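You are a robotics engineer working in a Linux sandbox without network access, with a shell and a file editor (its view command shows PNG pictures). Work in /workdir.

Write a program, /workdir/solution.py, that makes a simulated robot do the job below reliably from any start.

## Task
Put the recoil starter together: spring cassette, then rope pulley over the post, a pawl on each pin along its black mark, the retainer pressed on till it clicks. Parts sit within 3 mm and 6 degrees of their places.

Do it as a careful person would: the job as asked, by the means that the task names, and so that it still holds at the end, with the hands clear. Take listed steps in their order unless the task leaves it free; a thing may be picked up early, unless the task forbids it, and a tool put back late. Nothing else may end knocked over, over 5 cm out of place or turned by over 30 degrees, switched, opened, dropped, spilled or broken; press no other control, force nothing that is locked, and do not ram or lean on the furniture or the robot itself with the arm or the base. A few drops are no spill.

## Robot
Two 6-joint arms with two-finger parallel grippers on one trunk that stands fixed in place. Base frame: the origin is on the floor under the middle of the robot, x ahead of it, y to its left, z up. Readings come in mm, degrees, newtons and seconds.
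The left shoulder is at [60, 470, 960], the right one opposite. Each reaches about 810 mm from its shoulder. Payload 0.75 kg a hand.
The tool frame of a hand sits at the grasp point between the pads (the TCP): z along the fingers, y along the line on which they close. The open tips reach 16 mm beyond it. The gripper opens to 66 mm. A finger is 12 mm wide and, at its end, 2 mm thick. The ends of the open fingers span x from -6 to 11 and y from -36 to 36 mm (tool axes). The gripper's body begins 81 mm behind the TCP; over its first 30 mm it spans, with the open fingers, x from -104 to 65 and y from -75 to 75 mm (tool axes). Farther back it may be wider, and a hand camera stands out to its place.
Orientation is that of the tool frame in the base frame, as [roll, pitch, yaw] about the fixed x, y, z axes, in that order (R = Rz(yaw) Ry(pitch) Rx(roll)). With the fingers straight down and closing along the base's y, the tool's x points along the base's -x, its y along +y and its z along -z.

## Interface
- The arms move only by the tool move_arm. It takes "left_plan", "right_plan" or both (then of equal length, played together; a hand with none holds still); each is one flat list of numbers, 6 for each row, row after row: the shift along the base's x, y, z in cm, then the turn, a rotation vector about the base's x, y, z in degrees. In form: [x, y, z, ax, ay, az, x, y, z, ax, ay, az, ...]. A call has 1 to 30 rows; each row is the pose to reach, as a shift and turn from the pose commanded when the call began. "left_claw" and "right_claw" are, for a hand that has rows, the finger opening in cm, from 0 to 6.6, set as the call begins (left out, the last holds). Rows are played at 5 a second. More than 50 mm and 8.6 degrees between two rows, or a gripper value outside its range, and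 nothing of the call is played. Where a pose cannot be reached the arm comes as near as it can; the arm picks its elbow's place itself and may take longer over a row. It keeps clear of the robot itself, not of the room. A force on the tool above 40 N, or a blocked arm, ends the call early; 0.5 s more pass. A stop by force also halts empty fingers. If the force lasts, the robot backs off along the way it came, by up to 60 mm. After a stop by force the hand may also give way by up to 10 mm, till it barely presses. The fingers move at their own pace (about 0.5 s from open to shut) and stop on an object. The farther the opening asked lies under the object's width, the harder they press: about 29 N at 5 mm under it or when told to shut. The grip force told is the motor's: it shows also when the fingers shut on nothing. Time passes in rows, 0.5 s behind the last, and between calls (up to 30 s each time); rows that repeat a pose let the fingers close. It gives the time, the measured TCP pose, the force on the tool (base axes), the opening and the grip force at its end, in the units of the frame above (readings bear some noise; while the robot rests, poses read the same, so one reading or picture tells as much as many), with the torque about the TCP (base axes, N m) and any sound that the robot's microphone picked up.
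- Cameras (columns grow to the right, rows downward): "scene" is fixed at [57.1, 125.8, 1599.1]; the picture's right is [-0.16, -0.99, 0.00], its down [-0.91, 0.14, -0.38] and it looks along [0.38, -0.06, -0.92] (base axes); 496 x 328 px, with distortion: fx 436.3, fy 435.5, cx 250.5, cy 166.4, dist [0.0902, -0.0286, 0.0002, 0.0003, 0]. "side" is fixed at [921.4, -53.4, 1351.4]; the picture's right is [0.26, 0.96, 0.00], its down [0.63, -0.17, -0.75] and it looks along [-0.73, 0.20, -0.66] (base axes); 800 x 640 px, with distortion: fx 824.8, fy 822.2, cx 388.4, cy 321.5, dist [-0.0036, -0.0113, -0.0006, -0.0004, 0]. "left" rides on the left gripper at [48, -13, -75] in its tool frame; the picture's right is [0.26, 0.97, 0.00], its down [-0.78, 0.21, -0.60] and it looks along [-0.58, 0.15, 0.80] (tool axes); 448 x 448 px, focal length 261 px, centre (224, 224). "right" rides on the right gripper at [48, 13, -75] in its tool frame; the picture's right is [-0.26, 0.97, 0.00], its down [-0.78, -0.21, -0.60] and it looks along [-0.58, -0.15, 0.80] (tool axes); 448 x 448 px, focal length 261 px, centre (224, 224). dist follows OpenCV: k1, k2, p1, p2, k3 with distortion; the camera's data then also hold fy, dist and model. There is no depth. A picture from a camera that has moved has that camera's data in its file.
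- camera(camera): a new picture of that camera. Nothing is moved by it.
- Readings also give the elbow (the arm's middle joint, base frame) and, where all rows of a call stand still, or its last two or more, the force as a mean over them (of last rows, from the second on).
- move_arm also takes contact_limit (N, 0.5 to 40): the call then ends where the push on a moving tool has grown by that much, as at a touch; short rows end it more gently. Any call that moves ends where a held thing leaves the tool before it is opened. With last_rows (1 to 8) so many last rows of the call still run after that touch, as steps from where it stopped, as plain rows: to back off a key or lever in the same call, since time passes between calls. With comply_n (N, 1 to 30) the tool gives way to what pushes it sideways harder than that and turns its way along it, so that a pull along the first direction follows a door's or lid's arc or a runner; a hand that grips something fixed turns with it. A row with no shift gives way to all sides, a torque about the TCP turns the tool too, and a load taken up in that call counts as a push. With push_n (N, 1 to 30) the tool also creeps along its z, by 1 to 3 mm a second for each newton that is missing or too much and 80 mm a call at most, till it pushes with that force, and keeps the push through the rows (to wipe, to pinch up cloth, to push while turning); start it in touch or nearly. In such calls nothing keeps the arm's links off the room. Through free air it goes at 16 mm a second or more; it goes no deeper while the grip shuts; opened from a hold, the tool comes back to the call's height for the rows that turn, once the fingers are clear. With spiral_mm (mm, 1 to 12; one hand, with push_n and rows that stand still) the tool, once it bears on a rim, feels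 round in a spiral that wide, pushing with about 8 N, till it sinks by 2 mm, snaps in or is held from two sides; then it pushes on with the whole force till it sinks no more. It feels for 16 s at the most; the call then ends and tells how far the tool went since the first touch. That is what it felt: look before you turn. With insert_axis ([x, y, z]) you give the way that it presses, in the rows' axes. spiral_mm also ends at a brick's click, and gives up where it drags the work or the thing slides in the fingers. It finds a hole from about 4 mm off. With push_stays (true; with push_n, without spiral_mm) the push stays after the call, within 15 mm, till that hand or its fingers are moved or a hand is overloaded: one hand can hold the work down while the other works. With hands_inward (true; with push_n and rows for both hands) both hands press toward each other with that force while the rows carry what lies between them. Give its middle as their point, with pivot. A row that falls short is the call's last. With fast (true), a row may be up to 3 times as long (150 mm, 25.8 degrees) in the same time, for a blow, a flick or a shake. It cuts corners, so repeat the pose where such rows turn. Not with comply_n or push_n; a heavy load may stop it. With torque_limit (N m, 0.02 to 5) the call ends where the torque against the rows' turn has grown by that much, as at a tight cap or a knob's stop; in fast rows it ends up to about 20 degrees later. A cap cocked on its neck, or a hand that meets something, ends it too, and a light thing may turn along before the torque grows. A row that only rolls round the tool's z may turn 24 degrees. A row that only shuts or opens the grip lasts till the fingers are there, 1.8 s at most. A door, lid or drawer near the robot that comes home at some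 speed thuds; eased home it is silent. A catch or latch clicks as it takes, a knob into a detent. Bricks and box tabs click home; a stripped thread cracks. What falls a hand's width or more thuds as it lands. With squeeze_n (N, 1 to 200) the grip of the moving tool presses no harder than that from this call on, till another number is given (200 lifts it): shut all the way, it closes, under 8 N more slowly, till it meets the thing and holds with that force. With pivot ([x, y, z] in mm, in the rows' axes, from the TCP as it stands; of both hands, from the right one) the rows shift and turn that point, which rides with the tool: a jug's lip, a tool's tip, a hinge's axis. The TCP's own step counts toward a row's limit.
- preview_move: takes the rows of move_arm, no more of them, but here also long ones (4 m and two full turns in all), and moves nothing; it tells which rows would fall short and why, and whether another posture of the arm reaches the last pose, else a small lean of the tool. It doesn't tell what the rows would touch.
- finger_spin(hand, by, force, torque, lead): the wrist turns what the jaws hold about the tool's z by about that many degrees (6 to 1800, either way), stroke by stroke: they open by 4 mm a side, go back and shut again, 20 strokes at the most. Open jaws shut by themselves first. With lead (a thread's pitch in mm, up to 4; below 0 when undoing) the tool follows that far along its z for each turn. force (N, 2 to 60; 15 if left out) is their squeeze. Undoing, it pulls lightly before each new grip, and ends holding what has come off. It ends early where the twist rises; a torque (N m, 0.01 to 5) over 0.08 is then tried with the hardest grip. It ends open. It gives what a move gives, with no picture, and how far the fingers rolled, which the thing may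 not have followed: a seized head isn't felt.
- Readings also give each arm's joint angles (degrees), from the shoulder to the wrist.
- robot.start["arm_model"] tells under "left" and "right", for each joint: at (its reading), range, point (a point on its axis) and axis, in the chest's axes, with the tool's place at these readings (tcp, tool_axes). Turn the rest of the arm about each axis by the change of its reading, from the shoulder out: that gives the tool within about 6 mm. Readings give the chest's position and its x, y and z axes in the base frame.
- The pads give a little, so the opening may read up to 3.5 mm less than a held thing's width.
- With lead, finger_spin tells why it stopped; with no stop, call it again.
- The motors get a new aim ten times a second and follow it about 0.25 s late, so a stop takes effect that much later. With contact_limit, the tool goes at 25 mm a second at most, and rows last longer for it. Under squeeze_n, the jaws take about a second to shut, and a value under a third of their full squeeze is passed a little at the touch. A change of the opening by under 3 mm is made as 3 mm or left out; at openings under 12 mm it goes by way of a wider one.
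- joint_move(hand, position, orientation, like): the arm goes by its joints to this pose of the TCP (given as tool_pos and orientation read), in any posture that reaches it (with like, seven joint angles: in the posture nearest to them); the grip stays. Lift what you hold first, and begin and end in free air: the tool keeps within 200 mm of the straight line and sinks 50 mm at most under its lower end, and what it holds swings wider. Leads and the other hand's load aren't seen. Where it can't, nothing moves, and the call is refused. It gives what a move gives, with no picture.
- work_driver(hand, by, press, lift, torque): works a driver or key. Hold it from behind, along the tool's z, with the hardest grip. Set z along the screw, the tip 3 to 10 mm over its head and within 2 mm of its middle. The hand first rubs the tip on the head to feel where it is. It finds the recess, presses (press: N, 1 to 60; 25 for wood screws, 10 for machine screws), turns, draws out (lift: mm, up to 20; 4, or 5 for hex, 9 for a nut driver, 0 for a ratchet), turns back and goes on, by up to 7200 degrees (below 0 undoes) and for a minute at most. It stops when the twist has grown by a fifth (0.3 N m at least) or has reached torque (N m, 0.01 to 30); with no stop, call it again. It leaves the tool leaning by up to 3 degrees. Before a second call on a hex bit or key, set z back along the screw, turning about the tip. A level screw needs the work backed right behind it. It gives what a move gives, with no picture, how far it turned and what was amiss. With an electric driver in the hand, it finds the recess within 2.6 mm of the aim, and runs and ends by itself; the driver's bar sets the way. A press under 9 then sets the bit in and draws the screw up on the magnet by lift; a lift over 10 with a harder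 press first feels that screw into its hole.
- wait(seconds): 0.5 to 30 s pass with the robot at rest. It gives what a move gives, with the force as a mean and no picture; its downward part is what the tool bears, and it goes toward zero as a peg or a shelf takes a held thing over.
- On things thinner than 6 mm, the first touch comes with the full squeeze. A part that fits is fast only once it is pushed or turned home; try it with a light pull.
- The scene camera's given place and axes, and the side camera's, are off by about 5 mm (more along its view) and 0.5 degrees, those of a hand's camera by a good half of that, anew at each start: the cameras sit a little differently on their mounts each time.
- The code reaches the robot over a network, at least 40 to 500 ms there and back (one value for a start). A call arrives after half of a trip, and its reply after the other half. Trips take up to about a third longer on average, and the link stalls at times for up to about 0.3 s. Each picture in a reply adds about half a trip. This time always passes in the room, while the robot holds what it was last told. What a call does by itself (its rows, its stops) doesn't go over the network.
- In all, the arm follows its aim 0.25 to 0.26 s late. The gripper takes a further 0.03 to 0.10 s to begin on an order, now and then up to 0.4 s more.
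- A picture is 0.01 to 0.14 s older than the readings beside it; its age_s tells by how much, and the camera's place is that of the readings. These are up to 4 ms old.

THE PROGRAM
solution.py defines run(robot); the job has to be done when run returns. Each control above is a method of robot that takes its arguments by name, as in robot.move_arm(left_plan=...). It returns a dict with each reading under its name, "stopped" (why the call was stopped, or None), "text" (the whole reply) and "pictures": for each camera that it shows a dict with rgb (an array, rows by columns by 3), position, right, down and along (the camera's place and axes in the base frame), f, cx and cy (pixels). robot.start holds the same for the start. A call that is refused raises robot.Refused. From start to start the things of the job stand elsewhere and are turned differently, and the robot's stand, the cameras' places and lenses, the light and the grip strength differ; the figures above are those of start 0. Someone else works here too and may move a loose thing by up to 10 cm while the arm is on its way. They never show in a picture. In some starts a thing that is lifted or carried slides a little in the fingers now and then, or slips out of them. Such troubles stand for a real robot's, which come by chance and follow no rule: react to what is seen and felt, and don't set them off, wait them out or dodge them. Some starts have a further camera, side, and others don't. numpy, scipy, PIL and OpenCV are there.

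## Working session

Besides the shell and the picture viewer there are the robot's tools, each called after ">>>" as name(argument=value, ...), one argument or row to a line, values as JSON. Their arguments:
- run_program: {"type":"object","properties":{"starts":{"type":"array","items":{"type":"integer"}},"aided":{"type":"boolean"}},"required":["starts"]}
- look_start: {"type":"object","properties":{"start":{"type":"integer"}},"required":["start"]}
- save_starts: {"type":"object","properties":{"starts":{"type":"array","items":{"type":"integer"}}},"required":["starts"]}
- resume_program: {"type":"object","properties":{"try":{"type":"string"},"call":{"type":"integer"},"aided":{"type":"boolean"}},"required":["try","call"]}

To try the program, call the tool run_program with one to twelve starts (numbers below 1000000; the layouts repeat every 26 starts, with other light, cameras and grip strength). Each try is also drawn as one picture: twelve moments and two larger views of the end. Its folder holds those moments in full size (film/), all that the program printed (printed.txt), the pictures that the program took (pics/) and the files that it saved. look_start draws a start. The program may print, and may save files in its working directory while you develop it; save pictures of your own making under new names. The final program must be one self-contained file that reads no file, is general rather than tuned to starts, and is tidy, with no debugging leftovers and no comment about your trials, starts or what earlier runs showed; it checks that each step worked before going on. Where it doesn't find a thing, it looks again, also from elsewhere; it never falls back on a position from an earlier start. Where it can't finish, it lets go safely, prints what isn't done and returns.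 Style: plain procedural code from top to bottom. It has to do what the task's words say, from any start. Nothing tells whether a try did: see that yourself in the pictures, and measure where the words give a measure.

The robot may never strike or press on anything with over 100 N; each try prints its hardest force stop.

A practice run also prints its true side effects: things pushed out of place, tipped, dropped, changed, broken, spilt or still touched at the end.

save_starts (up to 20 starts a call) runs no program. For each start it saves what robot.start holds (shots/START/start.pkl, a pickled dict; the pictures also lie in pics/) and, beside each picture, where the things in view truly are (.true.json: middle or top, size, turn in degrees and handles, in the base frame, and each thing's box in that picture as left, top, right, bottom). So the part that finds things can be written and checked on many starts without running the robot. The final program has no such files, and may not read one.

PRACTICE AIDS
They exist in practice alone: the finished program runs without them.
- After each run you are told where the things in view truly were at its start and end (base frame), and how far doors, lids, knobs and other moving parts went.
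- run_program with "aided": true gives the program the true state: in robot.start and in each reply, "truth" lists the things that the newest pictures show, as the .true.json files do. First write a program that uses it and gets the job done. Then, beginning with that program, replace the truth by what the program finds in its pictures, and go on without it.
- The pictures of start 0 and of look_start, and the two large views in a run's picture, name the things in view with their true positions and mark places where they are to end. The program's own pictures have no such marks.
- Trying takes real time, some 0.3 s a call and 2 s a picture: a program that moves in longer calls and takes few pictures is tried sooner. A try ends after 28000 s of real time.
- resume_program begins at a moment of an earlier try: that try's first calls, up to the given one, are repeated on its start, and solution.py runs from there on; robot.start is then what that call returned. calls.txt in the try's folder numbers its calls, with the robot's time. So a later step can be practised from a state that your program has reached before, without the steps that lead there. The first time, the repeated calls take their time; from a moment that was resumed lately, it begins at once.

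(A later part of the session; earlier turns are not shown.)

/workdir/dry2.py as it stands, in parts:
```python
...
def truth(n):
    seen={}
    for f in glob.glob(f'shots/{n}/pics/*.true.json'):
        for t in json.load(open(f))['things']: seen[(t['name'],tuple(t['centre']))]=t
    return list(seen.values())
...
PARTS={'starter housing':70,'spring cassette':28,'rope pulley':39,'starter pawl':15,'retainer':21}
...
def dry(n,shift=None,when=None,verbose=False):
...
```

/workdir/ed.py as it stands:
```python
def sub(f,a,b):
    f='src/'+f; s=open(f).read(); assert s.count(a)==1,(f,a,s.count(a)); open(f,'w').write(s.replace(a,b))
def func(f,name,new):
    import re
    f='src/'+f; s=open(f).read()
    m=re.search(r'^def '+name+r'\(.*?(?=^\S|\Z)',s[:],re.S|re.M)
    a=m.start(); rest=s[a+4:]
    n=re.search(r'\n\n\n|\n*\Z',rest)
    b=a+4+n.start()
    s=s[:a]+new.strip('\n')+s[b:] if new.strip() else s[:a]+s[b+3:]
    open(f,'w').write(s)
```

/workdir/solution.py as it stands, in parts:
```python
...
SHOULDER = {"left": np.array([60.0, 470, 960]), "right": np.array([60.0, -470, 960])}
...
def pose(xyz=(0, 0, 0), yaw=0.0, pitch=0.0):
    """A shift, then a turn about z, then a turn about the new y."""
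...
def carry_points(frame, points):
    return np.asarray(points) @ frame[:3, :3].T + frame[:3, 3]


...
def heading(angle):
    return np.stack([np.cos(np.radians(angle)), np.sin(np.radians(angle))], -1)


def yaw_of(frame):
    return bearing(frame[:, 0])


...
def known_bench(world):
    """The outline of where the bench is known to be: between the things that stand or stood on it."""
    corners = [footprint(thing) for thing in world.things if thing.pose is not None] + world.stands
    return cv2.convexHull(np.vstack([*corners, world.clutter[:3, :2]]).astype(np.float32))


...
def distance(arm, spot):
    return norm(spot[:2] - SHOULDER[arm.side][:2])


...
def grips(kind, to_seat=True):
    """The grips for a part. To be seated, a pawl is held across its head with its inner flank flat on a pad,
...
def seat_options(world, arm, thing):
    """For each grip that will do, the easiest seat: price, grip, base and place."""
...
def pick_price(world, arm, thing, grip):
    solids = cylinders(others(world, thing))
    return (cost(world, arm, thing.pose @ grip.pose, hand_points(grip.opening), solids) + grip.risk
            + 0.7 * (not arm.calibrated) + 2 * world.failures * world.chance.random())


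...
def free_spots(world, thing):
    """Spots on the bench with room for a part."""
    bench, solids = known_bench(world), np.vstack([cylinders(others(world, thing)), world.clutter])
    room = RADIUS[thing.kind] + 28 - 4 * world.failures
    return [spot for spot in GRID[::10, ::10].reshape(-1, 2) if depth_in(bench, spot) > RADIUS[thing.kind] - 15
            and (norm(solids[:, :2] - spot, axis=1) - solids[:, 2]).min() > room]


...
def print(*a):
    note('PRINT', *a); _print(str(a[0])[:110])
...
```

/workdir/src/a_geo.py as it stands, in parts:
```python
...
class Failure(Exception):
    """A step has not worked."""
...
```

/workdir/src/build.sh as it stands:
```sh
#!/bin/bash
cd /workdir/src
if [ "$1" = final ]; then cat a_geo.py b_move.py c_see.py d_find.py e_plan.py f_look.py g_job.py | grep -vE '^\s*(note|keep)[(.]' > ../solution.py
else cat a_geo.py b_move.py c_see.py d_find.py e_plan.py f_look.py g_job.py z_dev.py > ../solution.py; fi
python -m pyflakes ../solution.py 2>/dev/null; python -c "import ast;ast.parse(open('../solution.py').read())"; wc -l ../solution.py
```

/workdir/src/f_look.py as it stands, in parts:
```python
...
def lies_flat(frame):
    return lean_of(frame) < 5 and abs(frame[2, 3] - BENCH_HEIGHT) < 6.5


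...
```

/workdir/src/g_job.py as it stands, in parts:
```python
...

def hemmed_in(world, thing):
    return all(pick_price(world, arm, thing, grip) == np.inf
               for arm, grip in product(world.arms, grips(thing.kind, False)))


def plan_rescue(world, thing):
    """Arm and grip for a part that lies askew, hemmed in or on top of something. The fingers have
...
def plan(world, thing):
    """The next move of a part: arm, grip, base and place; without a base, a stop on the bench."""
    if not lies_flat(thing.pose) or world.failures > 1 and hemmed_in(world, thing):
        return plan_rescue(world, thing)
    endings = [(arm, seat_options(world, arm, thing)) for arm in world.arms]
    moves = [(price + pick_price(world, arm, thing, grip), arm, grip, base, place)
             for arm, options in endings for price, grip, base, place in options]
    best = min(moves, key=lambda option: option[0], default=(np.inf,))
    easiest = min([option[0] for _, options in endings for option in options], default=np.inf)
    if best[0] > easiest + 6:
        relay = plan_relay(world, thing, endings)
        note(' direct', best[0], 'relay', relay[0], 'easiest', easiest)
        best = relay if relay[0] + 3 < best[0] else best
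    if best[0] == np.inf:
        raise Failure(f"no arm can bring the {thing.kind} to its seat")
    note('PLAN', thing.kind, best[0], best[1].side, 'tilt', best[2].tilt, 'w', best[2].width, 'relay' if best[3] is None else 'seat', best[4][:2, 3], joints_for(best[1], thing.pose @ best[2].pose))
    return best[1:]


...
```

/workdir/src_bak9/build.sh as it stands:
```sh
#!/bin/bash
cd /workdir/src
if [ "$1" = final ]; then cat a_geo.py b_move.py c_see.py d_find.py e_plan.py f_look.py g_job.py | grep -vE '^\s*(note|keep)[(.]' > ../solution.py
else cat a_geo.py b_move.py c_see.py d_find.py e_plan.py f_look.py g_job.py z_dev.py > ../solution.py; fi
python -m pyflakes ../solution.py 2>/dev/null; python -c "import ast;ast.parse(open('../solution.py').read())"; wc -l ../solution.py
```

>>> run_program(
  starts=[242,243,244,245,246,247,248,249,250,251,252,253],
)

```text
start 242: the program ran to its end; ended at 476 s after 281 calls; force stops 0; side effects: none; picture: runs/065_start242/film.png
truly, at the start (base frame, mm): starter housing middle [420.0, 80.0, 729.0], turned -45.0 degrees; spring cassette middle [319.0, 222.0, 707.0], turned 138.0 degrees; rope pulley middle [256.0, 108.0, 718.0], turned 166.0 degrees; starter pawl middle [367.0, -131.0, 706.0], turned -119.0 degrees; starter pawl middle [483.0, -16.0, 706.0], turned 69.0 degrees; retainer middle [308.0, 14.0, 709.0], turned -86.0 degrees; fuel bottle cap middle [424.0, 354.0, 886.0], turned -45.0 degrees; fuel bottle middle [424.0, 354.0, 797.0], turned -45.0 degrees; funnel middle [537.0, 269.0, 752.0], turned -45.0 degrees; hose clips carton middle [615.0, 113.0, 737.0], turned -31.0 degrees; parts scale tare button middle [593.0, 459.0, 721.0], slid to -0.0 (shut 0.0, open 2.0);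 measuring jug middle [778.0, 325.0, 774.0], turned 55.0 degrees
truly, at the end (base frame, mm): starter housing middle [419.0, 79.0, 729.0], turned -45.0 degrees; spring cassette middle [411.0, 72.0, 711.0], turned 137.0 degrees; rope pulley middle [411.0, 71.0, 732.0], turned 61.0 degrees; starter pawl middle [410.0, 54.0, 743.0], turned -108.0 degrees; starter pawl middle [412.0, 88.0, 743.0], turned 72.0 degrees; retainer middle [411.0, 72.0, 756.0], turned -117.0 degrees; fuel bottle cap middle [424.0, 354.0, 886.0], turned -45.0 degrees; fuel bottle middle [424.0, 354.0, 797.0], turned -45.0 degrees; index card middle [424.0, 636.0, 703.0], turned -39.0 degrees; parts scale tare button middle [593.0, 459.0, 721.0], slid to -0.0 (shut 0.0, open 2.0); parts scale middle [615.0, 559.0, 711.0], turned -45.0 degrees
truly, parts that move: parts scale tare button slides from 0 (shut) to 2 (open) mm: -0 at the start, -0 to -0 on the way, -0 at the end
The starter is assembled.

start 243: the program ran to its end; ended at 601 s after 359 calls; force stops 0; side effects: none; picture: runs/065_start243/film.png
truly, at the start (base frame, mm): starter housing middle [485.0, 149.0, 729.0], turned -47.0 degrees; spring cassette middle [454.0, 307.0, 707.0], turned -83.0 degrees; rope pulley middle [351.0, 224.0, 718.0], turned -19.0 degrees; starter pawl middle [370.0, 95.0, 706.0], turned -168.0 degrees; starter pawl middle [563.0, -19.0, 706.0], turned -112.0 degrees; retainer middle [336.0, 358.0, 709.0], turned 96.0 degrees; fuel bottle cap middle [495.0, 424.0, 886.0], turned -45.0 degrees; fuel bottle middle [495.0, 424.0, 797.0], turned -45.0 degrees; funnel middle [608.0, 339.0, 752.0], turned -45.0 degrees; hose clips carton middle [686.0, 184.0, 737.0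], turned -31.0 degrees; parts scale tare button middle [664.0, 530.0, 721.0], slid to -0.0 (shut 0.0, open 2.0)
truly, at the end (base frame, mm): starter housing middle [467.0, 82.0, 729.0], turned -49.0 degrees; spring cassette middle [460.0, 75.0, 711.0], turned -177.0 degrees; rope pulley middle [460.0, 75.0, 732.0], turned 45.0 degrees; starter pawl middle [454.0, 59.0, 743.0], turned -121.0 degrees; starter pawl middle [466.0, 91.0, 743.0], turned 57.0 degrees; retainer middle [460.0, 75.0, 756.0], turned -46.0 degrees; fuel bottle cap middle [495.0, 424.0, 886.0], turned -45.0 degrees; fuel bottle middle [495.0, 424.0, 797.0], turned -45.0 degrees; index card middle [495.0, 707.0, 703.0], turned -39.0 degrees
truly, parts that move: parts scale tare button slides from 0 (shut) to 2 (open) mm: -0 at the start, -0 to -0 on the way, -0 at the end
The starter is assembled.

start 244: the program ran to its end; ended at 458 s after 292 calls; force stops 0; side effects: none; picture: runs/065_start244/film.png
truly, at the start (base frame, mm): starter housing middle [298.0, -79.0, 729.0], turned -142.0 degrees; spring cassette middle [437.0, 88.0, 707.0], turned 24.0 degrees; rope pulley middle [299.0, 122.0, 718.0], turned -94.0 degrees; starter pawl middle [525.0, 122.0, 706.0], turned 49.0 degrees; starter pawl middle [443.0, 17.0, 706.0], turned 31.0 degrees; retainer middle [441.0, -186.0, 709.0], turned 103.0 degrees; hose clips carton middle [565.0, -155.0, 737.0], turned -76.0 degrees; fuel bottle cap middle [600.0, 150.0, 886.0], turned -90.0 degrees; fuel bottle middle [600.0, 150.0, 797.0], turned -90.0 degrees; funnel middle [620.0, 10.0, 752.0], turned -90.0 degrees; measuring jug middle [830.0, -120.0, 774.0], turned 10.0 degrees
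truly, at the end (base frame, mm): starter housing middle [301.0, -80.0, 729.0], turned -142.0 degrees; spring cassette middle [294.0, -72.0, 711.0], turned -8.0 degrees; rope pulley middle [294.0, -72.0, 732.0], turned -81.0 degrees; starter pawl middle [304.0, -86.0, 743.0], turned -69.0 degrees; starter pawl middle [285.0, -58.0, 743.0], turned 111.0 degrees; retainer middle [295.0, -71.0, 756.0], turned 126.0 degrees
Trouble: the left arm was stopped: stopped in row 12 (left hand): the held thing left the tool; the commanded 
The starter is assembled.

start 245: the program ran to its end; ended at 449 s after 280 calls; force stops 0; side effects: none; picture: runs/065_start245/film.png
truly, at the start (base frame, mm): starter housing middle [331.0, 30.0, 729.0], turned 48.0 degrees; spring cassette middle [342.0, 250.0, 707.0], turned -158.0 degrees; rope pulley middle [395.0, 157.0, 718.0], turned 46.0 degrees; starter pawl middle [454.0, -43.0, 706.0], turned 164.0 degrees; starter pawl middle [411.0, -99.0, 706.0], turned -21.0 degrees; retainer middle [507.0, 65.0, 709.0], turned 29.0 degrees; fuel bottle cap middle [389.0, 389.0, 886.0], turned -45.0 degrees; fuel bottle middle [389.0, 389.0, 797.0], turned -45.0 degrees; funnel middle [502.0, 304.0, 752.0], turned -45.0 degrees; hose clips carton middle [580.0, 148.0, 737.0], turned -31.0 degrees; parts scale tare button middle [558.0, 494.0, 721.0], slid to -0.0 (shut 0.0, open 2.0); measuring jug middle [742.0, 361.0, 774.0], turned 55.0 degrees
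truly, at the end (base frame, mm): starter housing middle [328.0, 31.0, 729.0], turned 47.0 degrees; spring cassette middle [336.0, 24.0, 711.0], turned -166.0 degrees; rope pulley middle [337.0, 24.0, 732.0], turned 33.0 degrees; starter pawl middle [328.0, 10.0, 743.0], turned -139.0 degrees; starter pawl middle [346.0, 39.0, 743.0], turned 43.0 degrees; retainer middle [336.0, 24.0, 756.0], turned -165.0 degrees; fuel bottle cap middle [389.0, 389.0, 886.0], turned -45.0 degrees; fuel bottle middle [389.0, 389.0, 797.0], turned -45.0 degrees; index card middle [389.0, 672.0, 703.0], turned -39.0 degrees; parts scale tare button middle [558.0, 494.0, 721.0], slid to -0.0 (shut 0.0, open 2.0); parts scale middle [580.0, 594.0, 711.0], turned -45.0 degrees
truly, parts that move: parts scale tare button slides from 0 (shut) to 2 (open) mm: -0 at the start, -0 to -0 on the way, -0 at the end
The starter is assembled.

start 246: the program ran to its end; ended at 679 s after 329 calls; force stops 0; side effects: none; picture: runs/065_start246/film.png
truly, at the start (base frame, mm): starter housing middle [499.0, -124.0, 729.0], turned 38.0 degrees; spring cassette middle [435.0, 223.0, 707.0], turned 137.0 degrees; rope pulley middle [377.0, 97.0, 718.0], turned 124.0 degrees; starter pawl middle [553.0, 131.0, 706.0], turned 101.0 degrees; starter pawl middle [528.0, 76.0, 706.0], turned 129.0 degrees; retainer middle [572.0, -29.0, 709.0], turned 37.0 degrees; fuel bottle cap middle [530.0, 318.0, 886.0], turned -45.0 degrees; fuel bottle middle [530.0, 318.0, 797.0], turned -45.0 degrees; funnel middle [643.0, 233.0, 752.0], turned -45.0 degrees; hose clips carton middle [721.0, 78.0, 737.0], turned -31.0 degrees
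truly, at the end (base frame, mm): starter housing middle [445.0, -69.0, 729.0], turned 36.0 degrees; spring cassette middle [450.0, -77.0, 711.0], turned -5.0 degrees; rope pulley middle [451.0, -77.0, 732.0], turned 126.0 degrees; starter pawl middle [435.0, -68.0, 743.0], turned 139.0 degrees; starter pawl middle [465.0, -85.0, 743.0], turned -44.0 degrees; retainer middle [451.0, -77.0, 756.0], turned -71.0 degrees; fuel bottle cap middle [530.0, 318.0, 886.0], turned -45.0 degrees; fuel bottle middle [530.0, 318.0, 797.0], turned -45.0 degrees
truly, parts that move: parts scale tare button slides from 0 (shut) to 2 (open) mm: -0 at the start, -0 to -0 on the way, -0 at the end
The starter is assembled.

start 247: the program ran to its end; ended at 585 s after 392 calls; force stops 0; side effects: none; picture: runs/065_start247/film.png
truly, at the start (base frame, mm): starter housing middle [455.0, 186.0, 729.0], turned -45.0 degrees; spring cassette middle [433.0, 359.0, 707.0], turned 103.0 degrees; rope pulley middle [343.0, 277.0, 718.0], turned 123.0 degrees; starter pawl middle [547.0, 146.0, 706.0], turned 43.0 degrees; starter pawl middle [456.0, -58.0, 706.0], turned 129.0 degrees; retainer middle [452.0, 20.0, 709.0], turned -52.0 degrees; fuel bottle cap middle [460.0, 460.0, 886.0], turned -45.0 degrees; fuel bottle middle [460.0, 460.0, 797.0], turned -45.0 degrees; funnel middle [573.0, 375.0, 752.0], turned -45.0 degrees; hose clips carton middle [651.0, 219.0, 737.0], turned -31.0 degrees; parts scale tare button middle [629.0, 565.0, 721.0], slid to -0.0 (shut 0.0, open 2.0)
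truly, at the end (base frame, mm): starter housing middle [456.0, 186.0, 729.0], turned -46.0 degrees; spring cassette middle [449.0, 178.0, 711.0], turned 124.0 degrees; rope pulley middle [448.0, 179.0, 732.0], turned -155.0 degrees; starter pawl middle [459.0, 192.0, 743.0], turned 38.0 degrees; starter pawl middle [437.0, 166.0, 743.0], turned -141.0 degrees; retainer middle [449.0, 179.0, 756.0], turned -31.0 degrees; fuel bottle cap middle [460.0, 460.0, 886.0], turned -45.0 degrees; fuel bottle middle [460.0, 460.0, 797.0], turned -45.0 degrees; index card middle [460.0, 742.0, 703.0], turned -39.0 degrees; parts scale tare button middle [629.0, 565.0, 721.0], slid to -0.0 (shut 0.0, open 2.0); funnel middle [573.0, 375.0, 752.0], turned -45.0 degrees
truly, parts that move: parts scale tare button slides from 0 (shut) to 2 (open) mm: -0 at the start, -0 to -0 on the way, -0 at the end
Trouble: the left arm was stopped: stopped in row 14 (left hand): the held thing left the tool; the commanded 
The starter is assembled.

start 248: the program ran to its end; ended at 527 s after 326 calls; force stops 0; side effects: none; picture: runs/065_start248/film.png
truly, at the start (base frame, mm): starter housing middle [402.0, -50.0, 729.0], turned 32.0 degrees; spring cassette middle [437.0, 129.0, 707.0], turned -6.0 degrees; rope pulley middle [309.0, 160.0, 718.0], turned -51.0 degrees; starter pawl middle [559.0, -58.0, 706.0], turned 132.0 degrees; starter pawl middle [513.0, 53.0, 706.0], turned -77.0 degrees; retainer middle [466.0, -193.0, 709.0], turned 112.0 degrees; fuel bottle cap middle [460.0, 318.0, 886.0], turned -45.0 degrees; fuel bottle middle [460.0, 318.0, 797.0], turned -45.0 degrees; funnel middle [573.0, 233.0, 752.0], turned -45.0 degrees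; hose clips carton middle [651.0, 78.0, 737.0], turned -31.0 degrees
truly, at the end (base frame, mm): starter housing middle [401.0, -49.0, 729.0], turned 32.0 degrees; spring cassette middle [407.0, -59.0, 711.0], turned -19.0 degrees; rope pulley middle [407.0, -59.0, 732.0], turned 154.0 degrees; starter pawl middle [390.0, -59.0, 743.0], turned 167.0 degrees; starter pawl middle [424.0, -59.0, 743.0], turned -12.0 degrees; retainer middle [407.0, -58.0, 756.0], turned 117.0 degrees; fuel bottle cap middle [460.0, 318.0, 886.0], turned -45.0 degrees; index card middle [460.0, 601.0, 703.0], turned -39.0 degrees; fuel bottle middle [460.0, 318.0, 797.0], turned -45.0 degrees
truly, parts that move: parts scale tare button slides from 0 (shut) to 2 (open) mm: -0 at the start, -0 to -0 on the way, -0 at the end
The starter is assembled.

start 249: the program ran to its end; ended at 508 s after 329 calls; force stops 0; side effects: none; picture: runs/065_start249/film.png
truly, at the start (base frame, mm): starter housing middle [403.0, -40.0, 729.0], turned -90.0 degrees; spring cassette middle [468.0, 128.0, 707.0], turned -77.0 degrees; rope pulley middle [269.0, 71.0, 718.0], turned 91.0 degrees; starter pawl middle [409.0, -144.0, 706.0], turned -41.0 degrees; starter pawl middle [529.0, 47.0, 706.0], turned -173.0 degrees; retainer middle [261.0, -68.0, 709.0], turned 137.0 degrees; hose clips carton middle [565.0, -155.0, 737.0], turned -76.0 degrees; fuel bottle cap middle [600.0, 150.0, 886.0], turned -90.0 degrees; fuel bottle middle [600.0, 150.0, 797.0], turned -90.0 degrees; funnel middle [620.0, 10.0, 752.0], turned -90.0 degrees
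truly, at the end (base frame, mm): starter housing middle [403.0, -39.0, 729.0], turned -89.0 degrees; spring cassette middle [393.0, -39.0, 711.0], turned -73.0 degrees; rope pulley middle [392.0, -39.0, 732.0], turned 119.0 degrees; starter pawl middle [406.0, -49.0, 743.0], turned -51.0 degrees; starter pawl middle [378.0, -29.0, 743.0], turned 132.0 degrees; retainer middle [392.0, -39.0, 756.0], turned 125.0 degrees
truly, parts that move: parts scale tare button slides from 0 (shut) to 2 (open) mm: -0 at the start, -0 to -0 on the way, -0 at the end
Trouble: the cassette is not where it was.
The starter is assembled.

start 250: the program ran to its end; ended at 504 s after 322 calls; force stops 0; side effects: none; picture: runs/065_start250/film.png
truly, at the start (base frame, mm): starter housing middle [444.0, 116.0, 729.0], turned -46.0 degrees; spring cassette middle [233.0, 141.0, 707.0], turned -94.0 degrees; rope pulley middle [380.0, -25.0, 718.0], turned -58.0 degrees; starter pawl middle [346.0, 245.0, 706.0], turned 161.0 degrees; starter pawl middle [500.0, 17.0, 706.0], turned 107.0 degrees; retainer middle [565.0, 62.0, 709.0], turned -123.0 degrees; fuel bottle cap middle [460.0, 389.0, 886.0], turned -45.0 degrees; fuel bottle middle [460.0, 389.0, 797.0], turned -45.0 degrees; funnel middle [573.0, 304.0, 752.0], turned -45.0 degrees; hose clips carton middle [651.0, 148.0, 737.0], turned -31.0 degrees; parts scale tare button middle [629.0, 494.0, 721.0], slid to -0.0 (shut 0.0, open 2.0); measuring jug middle [813.0, 361.0, 774.0], turned 55.0 degrees
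truly, at the end (base frame, mm): starter housing middle [440.0, 118.0, 729.0], turned -46.0 degrees; spring cassette middle [433.0, 110.0, 711.0], turned -49.0 degrees; rope pulley middle [433.0, 111.0, 732.0], turned 10.0 degrees; starter pawl middle [447.0, 121.0, 743.0], turned 24.0 degrees; starter pawl middle [420.0, 101.0, 743.0], turned -156.0 degrees; retainer middle [433.0, 111.0, 756.0], turned -125.0 degrees; fuel bottle cap middle [460.0, 389.0, 886.0], turned -45.0 degrees; fuel bottle middle [460.0, 389.0, 797.0], turned -45.0 degrees; index card middle [460.0, 672.0, 703.0], turned -39.0 degrees; ink pad middle [382.0, 834.0, 710.0], turned -45.0 degrees; parts scale tare button middle [629.0, 494.0, 721.0], slid to -0.0 (shut 0.0, open 2.0)
truly, parts that move: parts scale tare button slides from 0 (shut) to 2 (open) mm: -0 at the start, -0 to -0 on the way, -0 at the end
The starter is assembled.

start 251: the program ran to its end; ended at 579 s after 328 calls; force stops 0; side effects: none; picture: runs/065_start251/film.png
truly, at the start (base frame, mm): starter housing middle [499.0, 3.0, 729.0], turned -132.0 degrees; spring cassette middle [336.0, 215.0, 707.0], turned 85.0 degrees; rope pulley middle [389.0, 119.0, 718.0], turned -45.0 degrees; starter pawl middle [382.0, -100.0, 706.0], turned 41.0 degrees; starter pawl middle [501.0, -136.0, 706.0], turned -175.0 degrees; retainer middle [621.0, -62.0, 709.0], turned -146.0 degrees; fuel bottle cap middle [460.0, 318.0, 886.0], turned -45.0 degrees; fuel bottle middle [460.0, 318.0, 797.0], turned -45.0 degrees; funnel middle [573.0, 233.0, 752.0], turned -45.0 degrees
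truly, at the end (base frame, mm): starter housing middle [496.0, 5.0, 729.0], turned -133.0 degrees; spring cassette middle [489.0, 12.0, 711.0], turned -79.0 degrees; rope pulley middle [489.0, 12.0, 732.0], turned -147.0 degrees; starter pawl middle [499.0, 27.0, 743.0], turned 44.0 degrees; starter pawl middle [480.0, -3.0, 743.0], turned -137.0 degrees; retainer middle [488.0, 12.0, 756.0], turned -168.0 degrees; fuel bottle cap middle [460.0, 318.0, 886.0], turned -45.0 degrees; index card middle [460.0, 601.0, 703.0], turned -39.0 degrees; ink pad middle [382.0, 763.0, 710.0], turned -45.0 degrees; fuel bottle middle [460.0, 318.0, 797.0], turned -45.0 degrees; rubber stamp middle [255.0, 834.0, 741.0], turned -35.0 degrees
truly, parts that move: parts scale tare button slides from 0 (shut) to 2 (open) mm: -0 at the start, -0 to -0 on the way, -0 at the end
The starter is assembled.

start 252: the program ran to its end; ended at 526 s after 344 calls; force stops 0; side effects: none; picture: runs/065_start252/film.png
truly, at the start (base frame, mm): starter housing middle [490.0, 80.0, 729.0], turned -45.0 degrees; spring cassette middle [388.0, 253.0, 707.0], turned -135.0 degrees; rope pulley middle [331.0, 172.0, 718.0], turned -24.0 degrees; starter pawl middle [481.0, -142.0, 706.0], turned -95.0 degrees; starter pawl middle [267.0, 55.0, 706.0], turned -104.0 degrees; retainer middle [365.0, 16.0, 709.0], turned -17.0 degrees; fuel bottle cap middle [495.0, 354.0, 886.0], turned -45.0 degrees; fuel bottle middle [495.0, 354.0, 797.0], turned -45.0 degrees; funnel middle [608.0, 269.0, 752.0], turned -45.0 degrees; parts scale tare button middle [664.0, 459.0, 721.0], slid to -0.0 (shut 0.0, open 2.0)
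truly, at the end (base frame, mm): starter housing middle [489.0, 81.0, 729.0], turned -43.0 degrees; rope pulley middle [482.0, 73.0, 732.0], turned 68.0 degrees; starter pawl middle [482.0, 90.0, 743.0], turned 78.0 degrees; starter pawl middle [483.0, 55.0, 743.0], turned -101.0 degrees; retainer middle [482.0, 73.0, 756.0], turned -4.0 degrees; fuel bottle middle [495.0, 354.0, 797.0], turned -45.0 degrees; ink pad middle [417.0, 799.0, 710.0], turned -45.0 degrees
truly, parts that move: parts scale tare button slides from 0 (shut) to 2 (open) mm: -0 at the start, -0 to -0 on the way, -0 at the end
The starter is assembled.

start 253: the program ran to its end; ended at 621 s after 365 calls; force stops 0; side effects: none; picture: runs/065_start253/film.png
truly, at the start (base frame, mm): starter housing middle [435.0, 108.0, 729.0], turned -59.0 degrees; spring cassette middle [591.0, 54.0, 707.0], turned -47.0 degrees; rope pulley middle [270.0, 317.0, 718.0], turned -132.0 degrees; starter pawl middle [378.0, -15.0, 706.0], turned 22.0 degrees; starter pawl middle [419.0, -76.0, 706.0], turned -125.0 degrees; retainer middle [579.0, -30.0, 709.0], turned -44.0 degrees; fuel bottle cap middle [460.0, 389.0, 886.0], turned -45.0 degrees; fuel bottle middle [460.0, 389.0, 797.0], turned -45.0 degrees; funnel middle [573.0, 304.0, 752.0], turned -45.0 degrees; hose clips carton middle [651.0, 148.0, 737.0], turned -31.0 degrees; parts scale tare button middle [629.0, 494.0, 721.0], slid to -0.0 (shut 0.0, open 2.0)
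truly, at the end (base frame, mm): starter housing middle [436.0, 110.0, 729.0], turned -60.0 degrees; spring cassette middle [427.0, 105.0, 711.0], turned 143.0 degrees; rope pulley middle [426.0, 104.0, 732.0], turned -132.0 degrees; starter pawl middle [431.0, 120.0, 743.0], turned 61.0 degrees; starter pawl middle [421.0, 87.0, 743.0], turned -120.0 degrees; retainer middle [427.0, 105.0, 756.0], turned -31.0 degrees; fuel bottle cap middle [460.0, 389.0, 886.0], turned -45.0 degrees; fuel bottle middle [460.0, 389.0, 797.0], turned -45.0 degrees; index card middle [460.0, 672.0, 703.0], turned -39.0 degrees
truly, parts that move: parts scale tare button slides from 0 (shut) to 2 (open) mm: -0 at the start, -0 to -0 on the way, -0 at the end
Trouble: the left arm was stopped: stopped in row 8 (left hand): the held thing left the tool; the commanded p
Trouble: no arm can bring the cassette to its seat.
The starter is assembled.
```

```bash
cd /workdir && cat > _t.py <<'E'
import glob,re,json,numpy as np
from dry2 import truth
from solution import *
from builtins import print
np.set_printoptions(precision=0,suppress=True,linewidth=200)
N={'cassette':'spring cassette','pulley':'rope pulley','pawl':'starter pawl','retainer':'retainer'}
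tot=0
for f in sorted(glob.glob('runs/*/notes.txt')):
    n=int(f.split('start')[1].split('/')[0]); L=open(f).read().split('\n')
    if not L[0].startswith('INSTALL cassette call 0') or any('DROP' in l for l in L): continue
    tot+=1
    T=truth(n%26); b=[t for t in T if t['name']=='fuel bottle'][0]; B=pose((*b['centre'][:2],0),b['yaw'])
    last=None
    for i,l in enumerate(L):
        m=re.match(r'  sight (\w+) \[(.*?)\] \S+ (\S+) (\S+) \[(.*?)\]',l)
        if m and float(m[4])>0.7: last=np.array([float(x) for x in m[5].split()])[:2]
        m=re.match(r'PRINT Trouble: the (\w+) is not where',l)
        if m and m[1] in N:
            for l2 in L[i:]:
                m2=re.match(r'  sight (\w+) \[(.*?)\] \S+ (\S+) (\S+) \[(.*?)\]',l2)
                if m2 and m2[1]==m[1] and float(m2[4])>0.75:
                    p=np.array([float(x) for x in m2[5].split()])[:2]
                    if last is not None and norm(p-last)>30:
                        near=sorted((round(norm(p-t['centre'][:2])),t['name']) for t in T if t['name']!=N[m[1]] and 'cap' not in t['name'])[0]
                        print(n,m[1],last,p,round(norm(p-last)),'far',round(min(norm(last-SHOULDER[k][:2]) for k in SHOULDER)),'->',round(min(norm(p-SHOULDER[k][:2]) for k in SHOULDER)),'bench',carry_points(inv(B),(*p,0))[:2],near)
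                    break
print(tot)
E
python _t.py
```

```text
192 pawl [448.   6.] [479. -80.] 91 far 606 -> 573 bench [ 230. -121.] (113, 'retainer')
196 pulley [304. 161.] [363. 214.] 79 far 394 -> 396 bench [   5. -142.] (113, 'spring cassette')
207 cassette [ 449. -147.] [505. -73.] 93 far 506 -> 596 bench [ 258. -245.] (70, 'retainer')
212 cassette [534.  50.] [561.  -3.] 60 far 633 -> 685 bench [103. -89.] (115, 'funnel')
223 cassette [460. 128.] [423. 163.] 51 far 526 -> 476 bench [ -13. -177.] (157, 'starter pawl')
225 cassette [330. 208.] [387. 226.] 60 far 376 -> 408 bench [  13. -116.] (107, 'rope pulley')
230 pawl [574.  36.] [644.  43.] 70 far 673 -> 723 bench [375. -64.] (75, 'hose clips carton')
231 pawl [299.  22.] [323.  85.] 68 far 508 -> 466 bench [  68. -262.] (64, 'rope pulley')
249 cassette [461. 127.] [384. 120.] 77 far 527 -> 477 bench [  30. -216.] (125, 'rope pulley')
185
```

```bash
cd /workdir && cat > dry3.py <<'E'
import dry2
from dry2 import *
def moved(n,seed):
    rng=np.random.default_rng(seed); T=truth(n%26)
    b=[t for t in T if t['name']=='fuel bottle'][0]; B=pose((*b['centre'][:2],0),b['yaw'])
    T=[t for t in T if t['name'] not in('funnel','hose clips carton')]
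    T+=[dict(name='funnel',centre=list(carry_points(B,(140,20,0))),yaw=0),dict(name='hose clips carton',centre=list(carry_points(B,(305,-35,0))),yaw=b['yaw']+14)]
    RAD={**PARTS,'fuel bottle':42,'funnel':48,'hose clips carton':58}
    parts=[t for t in T if t['name'] in PARTS]
    t=parts[rng.integers(len(parts))]; c0=np.array(t['centre'][:2])
    order=['starter housing','spring cassette','rope pulley','starter pawl','retainer']
    for _ in range(5000):
        c=c0+rng.uniform(50,100)*heading(rng.uniform(0,360)); p=carry_points(inv(B),(*c,0))[:2]
        far=min(norm(c-SHOULDER[k][:2]) for k in SHOULDER); r=PARTS[t['name']]
        if far<727 and p[0]<400-r and p[1]>-400+r and c[0]>205 and all(norm(c-o['centre'][:2])>r+RAD[o['name']]+4 for o in T if o is not t and o['name'] in RAD): break
    else: c=c0
    t['centre']=[*c,0]; t['yaw']+=rng.uniform(-25,25)
    moved.info=f"{t['name'].split()[-1]} {c} far {far:.0f} bench {p}"
    return T
dry2.shuffled=moved
if __name__=='__main__':
    for n in eval(sys.argv[1]):
        moved(n,n); print('CASE',n,moved.info,end=' | '); dry(n,verbose=len(sys.argv)>2)
E
cp solution.py /tmp/sol_a.py
(OMP_NUM_THREADS=1 OPENBLAS_NUM_THREADS=1 python dry3.py 'range(0,260,2)' > d3a.txt 2>&1 &) ; OMP_NUM_THREADS=1 OPENBLAS_NUM_THREADS=1 python dry3.py 'range(1,260,2)' > d3b.txt 2>&1; sleep 30; cat d3a.txt d3b.txt | wc -l;  grep -h FAIL d3a.txt d3b.txt | cut -c1-170
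```

```text
Still running in the background as job /tmp/bash_jobs.1000/ae9cc6129a11 (pid 15734).
```

```bash
cd /workdir && cat d3a.txt d3b.txt | wc -l; grep -h FAIL d3a.txt d3b.txt | sed -E "s/ \| [0-9]+ FAIL\['([^']*)'.*Not done:/ | \1 | /; s/rows.*//" | sort -k3,3 -k2,2n | cut -c1-170; cat d3a.txt d3b.txt | awk '{print $3}' | sort | uniq -c; grep -h ' ok' d3a.txt d3b.txt | grep -E "far (6[7-9]|7)" | cut -c1-140; cat d3a.txt d3b.txt | grep -oE "carton -?[0-9]+" | sort -k2,2n | head -4
```

```text
248
CASE 37 housing [363. -15.] far 547 bench [ 267. -304.] | no arm can bring the pawl to its seat. |  pawl, retainer housing [376. -23.] 
CASE 31 pawl [607. -10.] far 715 bench [ 336. -227.] | no arm can bring the pawl to its seat. |  pawl, retainer housing [515. 105.] 
CASE 59 pawl [579. 197.] far 586 bench [70. -1.] | no arm can bring the pawl to its seat. |  pawl, retainer housing [516. -19.] 
CASE 100 pawl [611.  13.] far 716 bench [ 373. -108.] | no arm can bring the pawl to its seat. |  pawl, retainer housing [417.  42.] 
CASE 257 pawl [639. -42.] far 720 bench [ 381. -128.] | no arm can bring the pawl to its seat. |  pawl, retainer housing [444.  34.] 
CASE 146 retainer [620.  24.] far 716 bench [ 372. -144.] | no arm can bring the retainer to its seat |  retainer housing [433. 106.] 
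     32 cassette
     40 housing
     91 pawl
     40 pulley
     45 retainer
CASE 28 pawl [593. -58.] far 674 bench [ 361. -271.] | 28 ok[] lengthwise housing [440.  91.] rows 1728 cpu 9 carton 51 out 0
CASE 84 pawl [571. -22.] far 679 bench [122. -79.] | 84 ok[] lengthwise housing [428. -66.] rows 1451 cpu 6 carton 11 out 0
CASE 106 pawl [621.  72.] far 688 bench [ 289. -159.] | 106 ok[] lengthwise housing [440.  91.] rows 1481 cpu 8 carton 10 out -2
CASE 110 pawl [553.  -1.] far 681 bench [101. -97.] | 110 ok[] housing [428. -66.] rows 1547 cpu 7 carton 11 out -50
CASE 170 pawl [575. -23.] far 682 bench [ 322. -160.] | 170 ok[] housing [410. -63.] rows 1422 cpu 7 carton 61 out -1
CASE 220 pawl [575.  40.] far 671 bench [ 228. -165.] | 220 ok[] lengthwise housing [ 509. -136.] rows 2099 cpu 9 carton 39 out 0
CASE 5 pawl [616. -69.] far 685 bench [ 384. -263.] | 5 ok[] lengthwise housing [515. 105.] rows 1558 cpu 6 carton 55 out 0
CASE 73 pawl [626.  99.] far 676 bench [ 322. -137.] | 73 ok['no arm can bring the pawl to its seat.', 'no arm can bring the pawl to its sea
CASE 103 pawl [619. -55.] far 696 bench [ 327. -151.] | 103 ok[] lengthwise housing [395. -14.] rows 1483 cpu 5 carton 52 out -16
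CASE 129 pawl [616. -51.] far 697 bench [ 322. -150.] | 129 ok[] lengthwise housing [395. -14.] rows 1643 cpu 7 carton 48 out -55
CASE 153 pawl [616. -49.] far 698 bench [ 370. -149.] | 153 ok[] housing [444.  34.] rows 1594 cpu 9 carton 33 out 0
CASE 157 housing [585.  -3.] far 702 bench [ 153. -115.] | 157 ok[] housing [570.  -8.] rows 2081 cpu 11 carton 12 out -51
carton -6
carton -4
carton -2
carton 2
```

```bash
cd /workdir && cat d3a.txt d3b.txt | grep -E "carton (-|[0-4] )" | sed -E "s/\['([^']*)'.*\]( |N)/[\1..] /" | cut -c1-190; cat > _t.py <<'E'
from dry3 import *
import solution as s
W=[]
p0=s.plan
def plan(world,thing):
    W[:]=[world,thing]
    print('plan',thing.kind,thing.pose[:2,3],round(yaw_of(thing.pose)),world.failures)
    return p0(world,thing)
s.plan=plan
n=37
for t in moved(n,n): print(t['name'],np.array(t['centre'][:2]))
dry(n,verbose=True)
world,thing=W
thing=[t for t in world.things if t.kind=='pawl' and t.base is None][0]
print(thing.pose[:2,3])
for arm in world.arms:
    pp=sorted((round(pick_price(world,arm,thing,g),1),g.tilt,g.width) for g in grips('pawl',False))
    print(arm.side,pp[:5])
    so=seat_options(world,arm,thing); print(' seat',[(round(o[0],1),o[1].tilt) for o in sorted(so,key=lambda o:o[0])][:10])
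world.failures=0
sp=free_spots(world,thing); print(len(sp))
sp.sort(key=lambda p:max(distance(a,p) for a in world.arms))
for p in sp[:12]: print(p,[round(distance(a,p)) for a in world.arms])
print(known_bench(world).reshape(-1,2))
E
python _t.py; wc -l d3a.txt d3b.txt; tail -3 d3a.txt | cut -c1-200
```

```text
CASE 48 housing [439. -24.] far 586 bench [ 278. -256.] | 48 ok[] housing [426. -31.] rows 1536 cpu 5 carton 3 out 0
CASE 136 retainer [ 609. -122.] far 650 bench [222. -41.] | 136 ok[no arm can bring the retainer to its seat..] rows 1704 cpu 13 carton -4 out -45
CASE 152 pawl [529.  83.] far 608 bench [ 266. -118.] | 152 ok[] housing [417.  42.] rows 1451 cpu 6 carton -6 out -5
CASE 166 retainer [ 499. -208.] far 511 bench [ 358. -101.] | 166 ok[] housing [288. -67.] rows 1571 cpu 7 carton 4 out 0
CASE 236 pawl [645.  87.] far 700 bench [ 295. -132.] | 236 ok[] lengthwise housing [440.  91.] rows 1488 cpu 8 carton 0 out -2
CASE 73 pawl [626.  99.] far 676 bench [ 322. -137.] | 73 ok[no arm can bring the pawl to its seat...] rows 1368 cpu 7 carton 2 out 0
CASE 201 cassette [558. 122.] far 608 bench [ 259. -119.] | 201 ok[] housing [422. 100.] rows 1614 cpu 6 carton -2 out 0
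starter housing [363. -15.]
spring cassette [342. 250.]
rope pulley [395. 157.]
starter pawl [454. -43.]
starter pawl [411. -99.]
retainer [507.  65.]
fuel bottle cap [389. 389.]
fuel bottle [389. 389.]
funnel [502. 304.]
hose clips carton [580. 149.]
plan cassette [342. 250.] 0 0
plan pulley [395. 157.] 124 0
plan pawl [456. -36.] -106 0
plan pawl [456. -36.] -106 1
plan pawl [ 408. -106.] 69 2
plan pawl [456. -36.] -106 0
plan pawl [456. -36.] -106 1
plan pawl [456. -36.] -106 2
plan pawl [456. -36.] -106 3
plan pawl [456. -36.] -106 4
plan pawl [456. -36.] -106 5
37 FAIL['no arm can bring the pawl to its seat.', 'no arm can bring the pawl to its seat.', 'no arm can bring the pawl to its seat.', 'no arm can bring the pawl to its seat.']Not done: pawl, retainer housing [376. -23.] rows 1086 cpu 17 carton 36 out 0
     PLAN cassette 1 left tilt -10 w 54 seat [0. 0.] [-39. 37. 109. 2. 44. 5.]
     PLAN pulley 1 left tilt 10 w 52 seat [0. 0.] [-40. 39. 99. -12. 35. 56.]
     PLAN pawl 3 right tilt 0 w 10 seat [-17. 0.] [ 46. 51. 77. 0. 52. -12.]
     PINCH 1 left 15 yaw -0 [-54. 54. 63. -5. 55. 29.]
[456. -36.]
left [(inf, -40, 10.5), (inf, -40, 10.5), (inf, -40, 10.5), (inf, -40, 10.5), (inf, -40, 10.5)]
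 seat [(np.float64(0.9), 5), (np.float64(1.0), 10), (np.float64(1.6), 15), (np.float64(1.8), -5), (np.float64(1.8), -10), (np.float64(2.0), -15), (np.float64(2.4), 20), (np.float64(2.4), -20), (np.float64(3.1), -25), (np.float64(3.2), 0)]
right [(np.float64(19.8), 5, 25.7), (np.float64(23.4), 0, 25.7), (np.float64(26.4), 0, 25.7), (inf, -40, 10.5), (inf, -40, 10.5)]
 seat [(np.float64(0.4), -5), (np.float64(0.4), 0), (np.float64(0.6), 5), (np.float64(1.0), 10), (np.float64(1.6), -10), (np.float64(1.6), 15), (np.float64(1.7), -5), (np.float64(1.8), -10), (np.float64(1.8), 0), (np.float64(2.0), -15)]
73
[340. 100.] [464, 635]
[360. 100.] [476, 644]
[460.  40.] [587, 648]
[440.  60.] [559, 652]
[340. 120.] [448, 653]
[380. 100.] [489, 654]
[420.  80.] [531, 657]
[360. 120.] [461, 662]
[400. 100.] [502, 664]
[460.  60.] [573, 664]
[440.  80.] [545, 669]
[340. 140.] [433, 671]
[[ 502.  304.]
 [ 389.  389.]
 [ 329.  253.]
 [ 327.  -10.]
 [ 327.  -37.]
 [ 340.  -59.]
 [ 408. -106.]
 [ 456.  -36.]]
  123 d3a.txt
  130 d3b.txt
  253 total
CASE 240 retainer [577. -12.] far 691 bench [112. -73.] | 240 ok[] housing [428. -66.] rows 1575 cpu 8 carton 25 out -45
CASE 242 pawl [467. -70.] far 571 bench [ 330. -270.] | 242 ok[] housing [409.  69.] rows 1740 cpu 6 carton 40 out -12
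CASE 244 retainer [ 403. -125.] far 486 bench [ 275. -197.] | 244 ok[] housing [288. -67.] rows 1484 cpu 6 carton 30 out 0
```

```bash
cd /workdir && cat > _e.py <<'E'
from ed import *
func('g_job.py','hemmed_in','')
sub('g_job.py','''    if not lies_flat(thing.pose) or world.failures > 1 and hemmed_in(world, thing):
''','''    if not lies_flat(thing.pose):
''')
sub('g_job.py','''    if best[0] == np.inf:
        raise Failure(f"no arm can bring''','''    if best[0] == np.inf and world.failures > 1 and easiest < np.inf:
        return plan_rescue(world, thing)
    if best[0] == np.inf:
        raise Failure(f"no arm can bring''')
E
python _e.py && src/build.sh && export OMP_NUM_THREADS=1 && (python dry2.py '[321,392,349]' v | cut -c1-200 > d2.txt &) ; OMP_NUM_THREADS=1 python dry3.py '[37,59,73,136]' v | cut -c1-200; sleep 20; cat d2.txt
```

```text
1952 ../solution.py
CASE 37 housing [363. -15.] far 547 bench [ 267. -304.] | 37 ok['no arm can bring the pawl to its seat.', 'no arm can bring the pawl to its seat.', 'no arm can bring the pawl to its seat.', 'no arm ca
     PLAN cassette 1 left tilt -10 w 54 seat [0. 0.] [-39. 37. 109. 2. 44. 5.]
     PLAN pulley 1 left tilt 10 w 52 seat [0. 0.] [-40. 39. 99. -12. 35. 56.]
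     PLAN pawl 5 right tilt -5 w 10 seat [17. 0.] [ 47. 54. 71. -1. 61. -11.]
     PLAN pawl 10 right tilt -5 w 10 seat [-17. 0.] [ 49. 64. 49. -4. 64. -132.]
     PLAN retainer 4 left tilt 15 w 20 seat [0. 0.] [-46. 63. 52. 13. 55. -52.]
     PINCH 1 right 15 yaw -0 [ 53. 47. 76. 5. 54. -50.]
     PINCH 1 left 15 yaw -0 [-54. 54. 63. -5. 55. 29.]
CASE 59 pawl [579. 197.] far 586 bench [70. -1.] | 59 FAIL['no arm can bring the pawl to its seat.', 'no arm can bring the pawl to its seat.', 'no hand can get at the pawl.', 'no hand can get at the p
     PLAN cassette 4 right tilt 25 w 54 seat [0. 0.] [31. 62. 56. -0. 36. 1.]
     PLAN pulley 4 right tilt 20 w 52 seat [0. 0.] [ 56. 60. 57. 22. 57. -80.]
     PLAN pawl 4 right tilt 20 w 10 seat [17. 0.] [ 38. 47. 89. -29. 41. 90.]
     PINCH 6 right 15 yaw 180 [43. 62. 49. -1. 44. 3.]
CASE 73 pawl [626.  99.] far 676 bench [ 322. -137.] | 73 ok['no arm can bring the pawl to its seat.', 'no arm can bring the pawl to its seat.'] lengthwise housing [491. 132.] rows 1368 cpu 7 carton 2
     PLAN cassette 0 left tilt 0 w 54 seat [0. 0.] [-49. 40. 100. 0. 40. -4.]
     PLAN pulley 3 left tilt 20 w 52 seat [0. 0.] [-51. 62. 54. -2. 45. 6.]
     PLAN pawl 9 left tilt 30 w 25 relay [380. 120.] [-43. 66. 50. 3. 34. -6.]
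     PLAN pawl 0 left tilt 0 w 10 seat [17. 0.] [-47. 46. 87. 0. 47. -17.]
     PLAN pawl 11 left tilt 40 w 10 relay [480. 240.] [-35. 65. 58. 23. 19. -30.]
     PLAN pawl 2 left tilt -5 w 10 seat [-17. 0.] [-26. 47. 85. -6. 50. -71.]
     PLAN retainer 0 left tilt 0 w 20 seat [0. 0.] [-28. 35. 110. -0. 35. 2.]
     PINCH 1 left 15 yaw -0 [-34. 51. 68. -4. 58. 44.]
     PINCH 1 left 15 yaw -180 [-41. 55. 59. -0. 66. 36.]
CASE 136 retainer [ 609. -122.] far 650 bench [222. -41.] | 136 ok['no arm can bring the retainer to its seat', 'no arm can bring the retainer to its seat'] housing [428. -66.] rows 1700 cpu 13 carton
     PLAN cassette 5 left tilt 25 w 54 seat [0. 0.] [-46. 48. 87. 30. 26. -55.]
     PLAN pulley 4 right tilt 20 w 52 seat [0. 0.] [62. 65. 46. -3. 49. 7.]
     PLAN pawl 1 right tilt 0 w 10 seat [-17. 0.] [ 38. 48. 82. 0. 50. -21.]
     PLAN pawl 6 left tilt -30 w 10 relay [360. 40.] [-43. 64. 55. 25. 37. 132.]
     PLAN pawl 1 right tilt 10 w 10 seat [17. 0.] [61. 62. 54. -6. 56. 35.]
     PLAN retainer 7 right tilt 20 w 20 seat [0. 0.] [38. 68. 43. -3. 50. 9.]
     PINCH 1 right 15 yaw -0 [51. 50. 70. -3. 56. 37.]
     PINCH 1 right 15 yaw -180 [45. 56. 58. -0. 66. 29.]
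```

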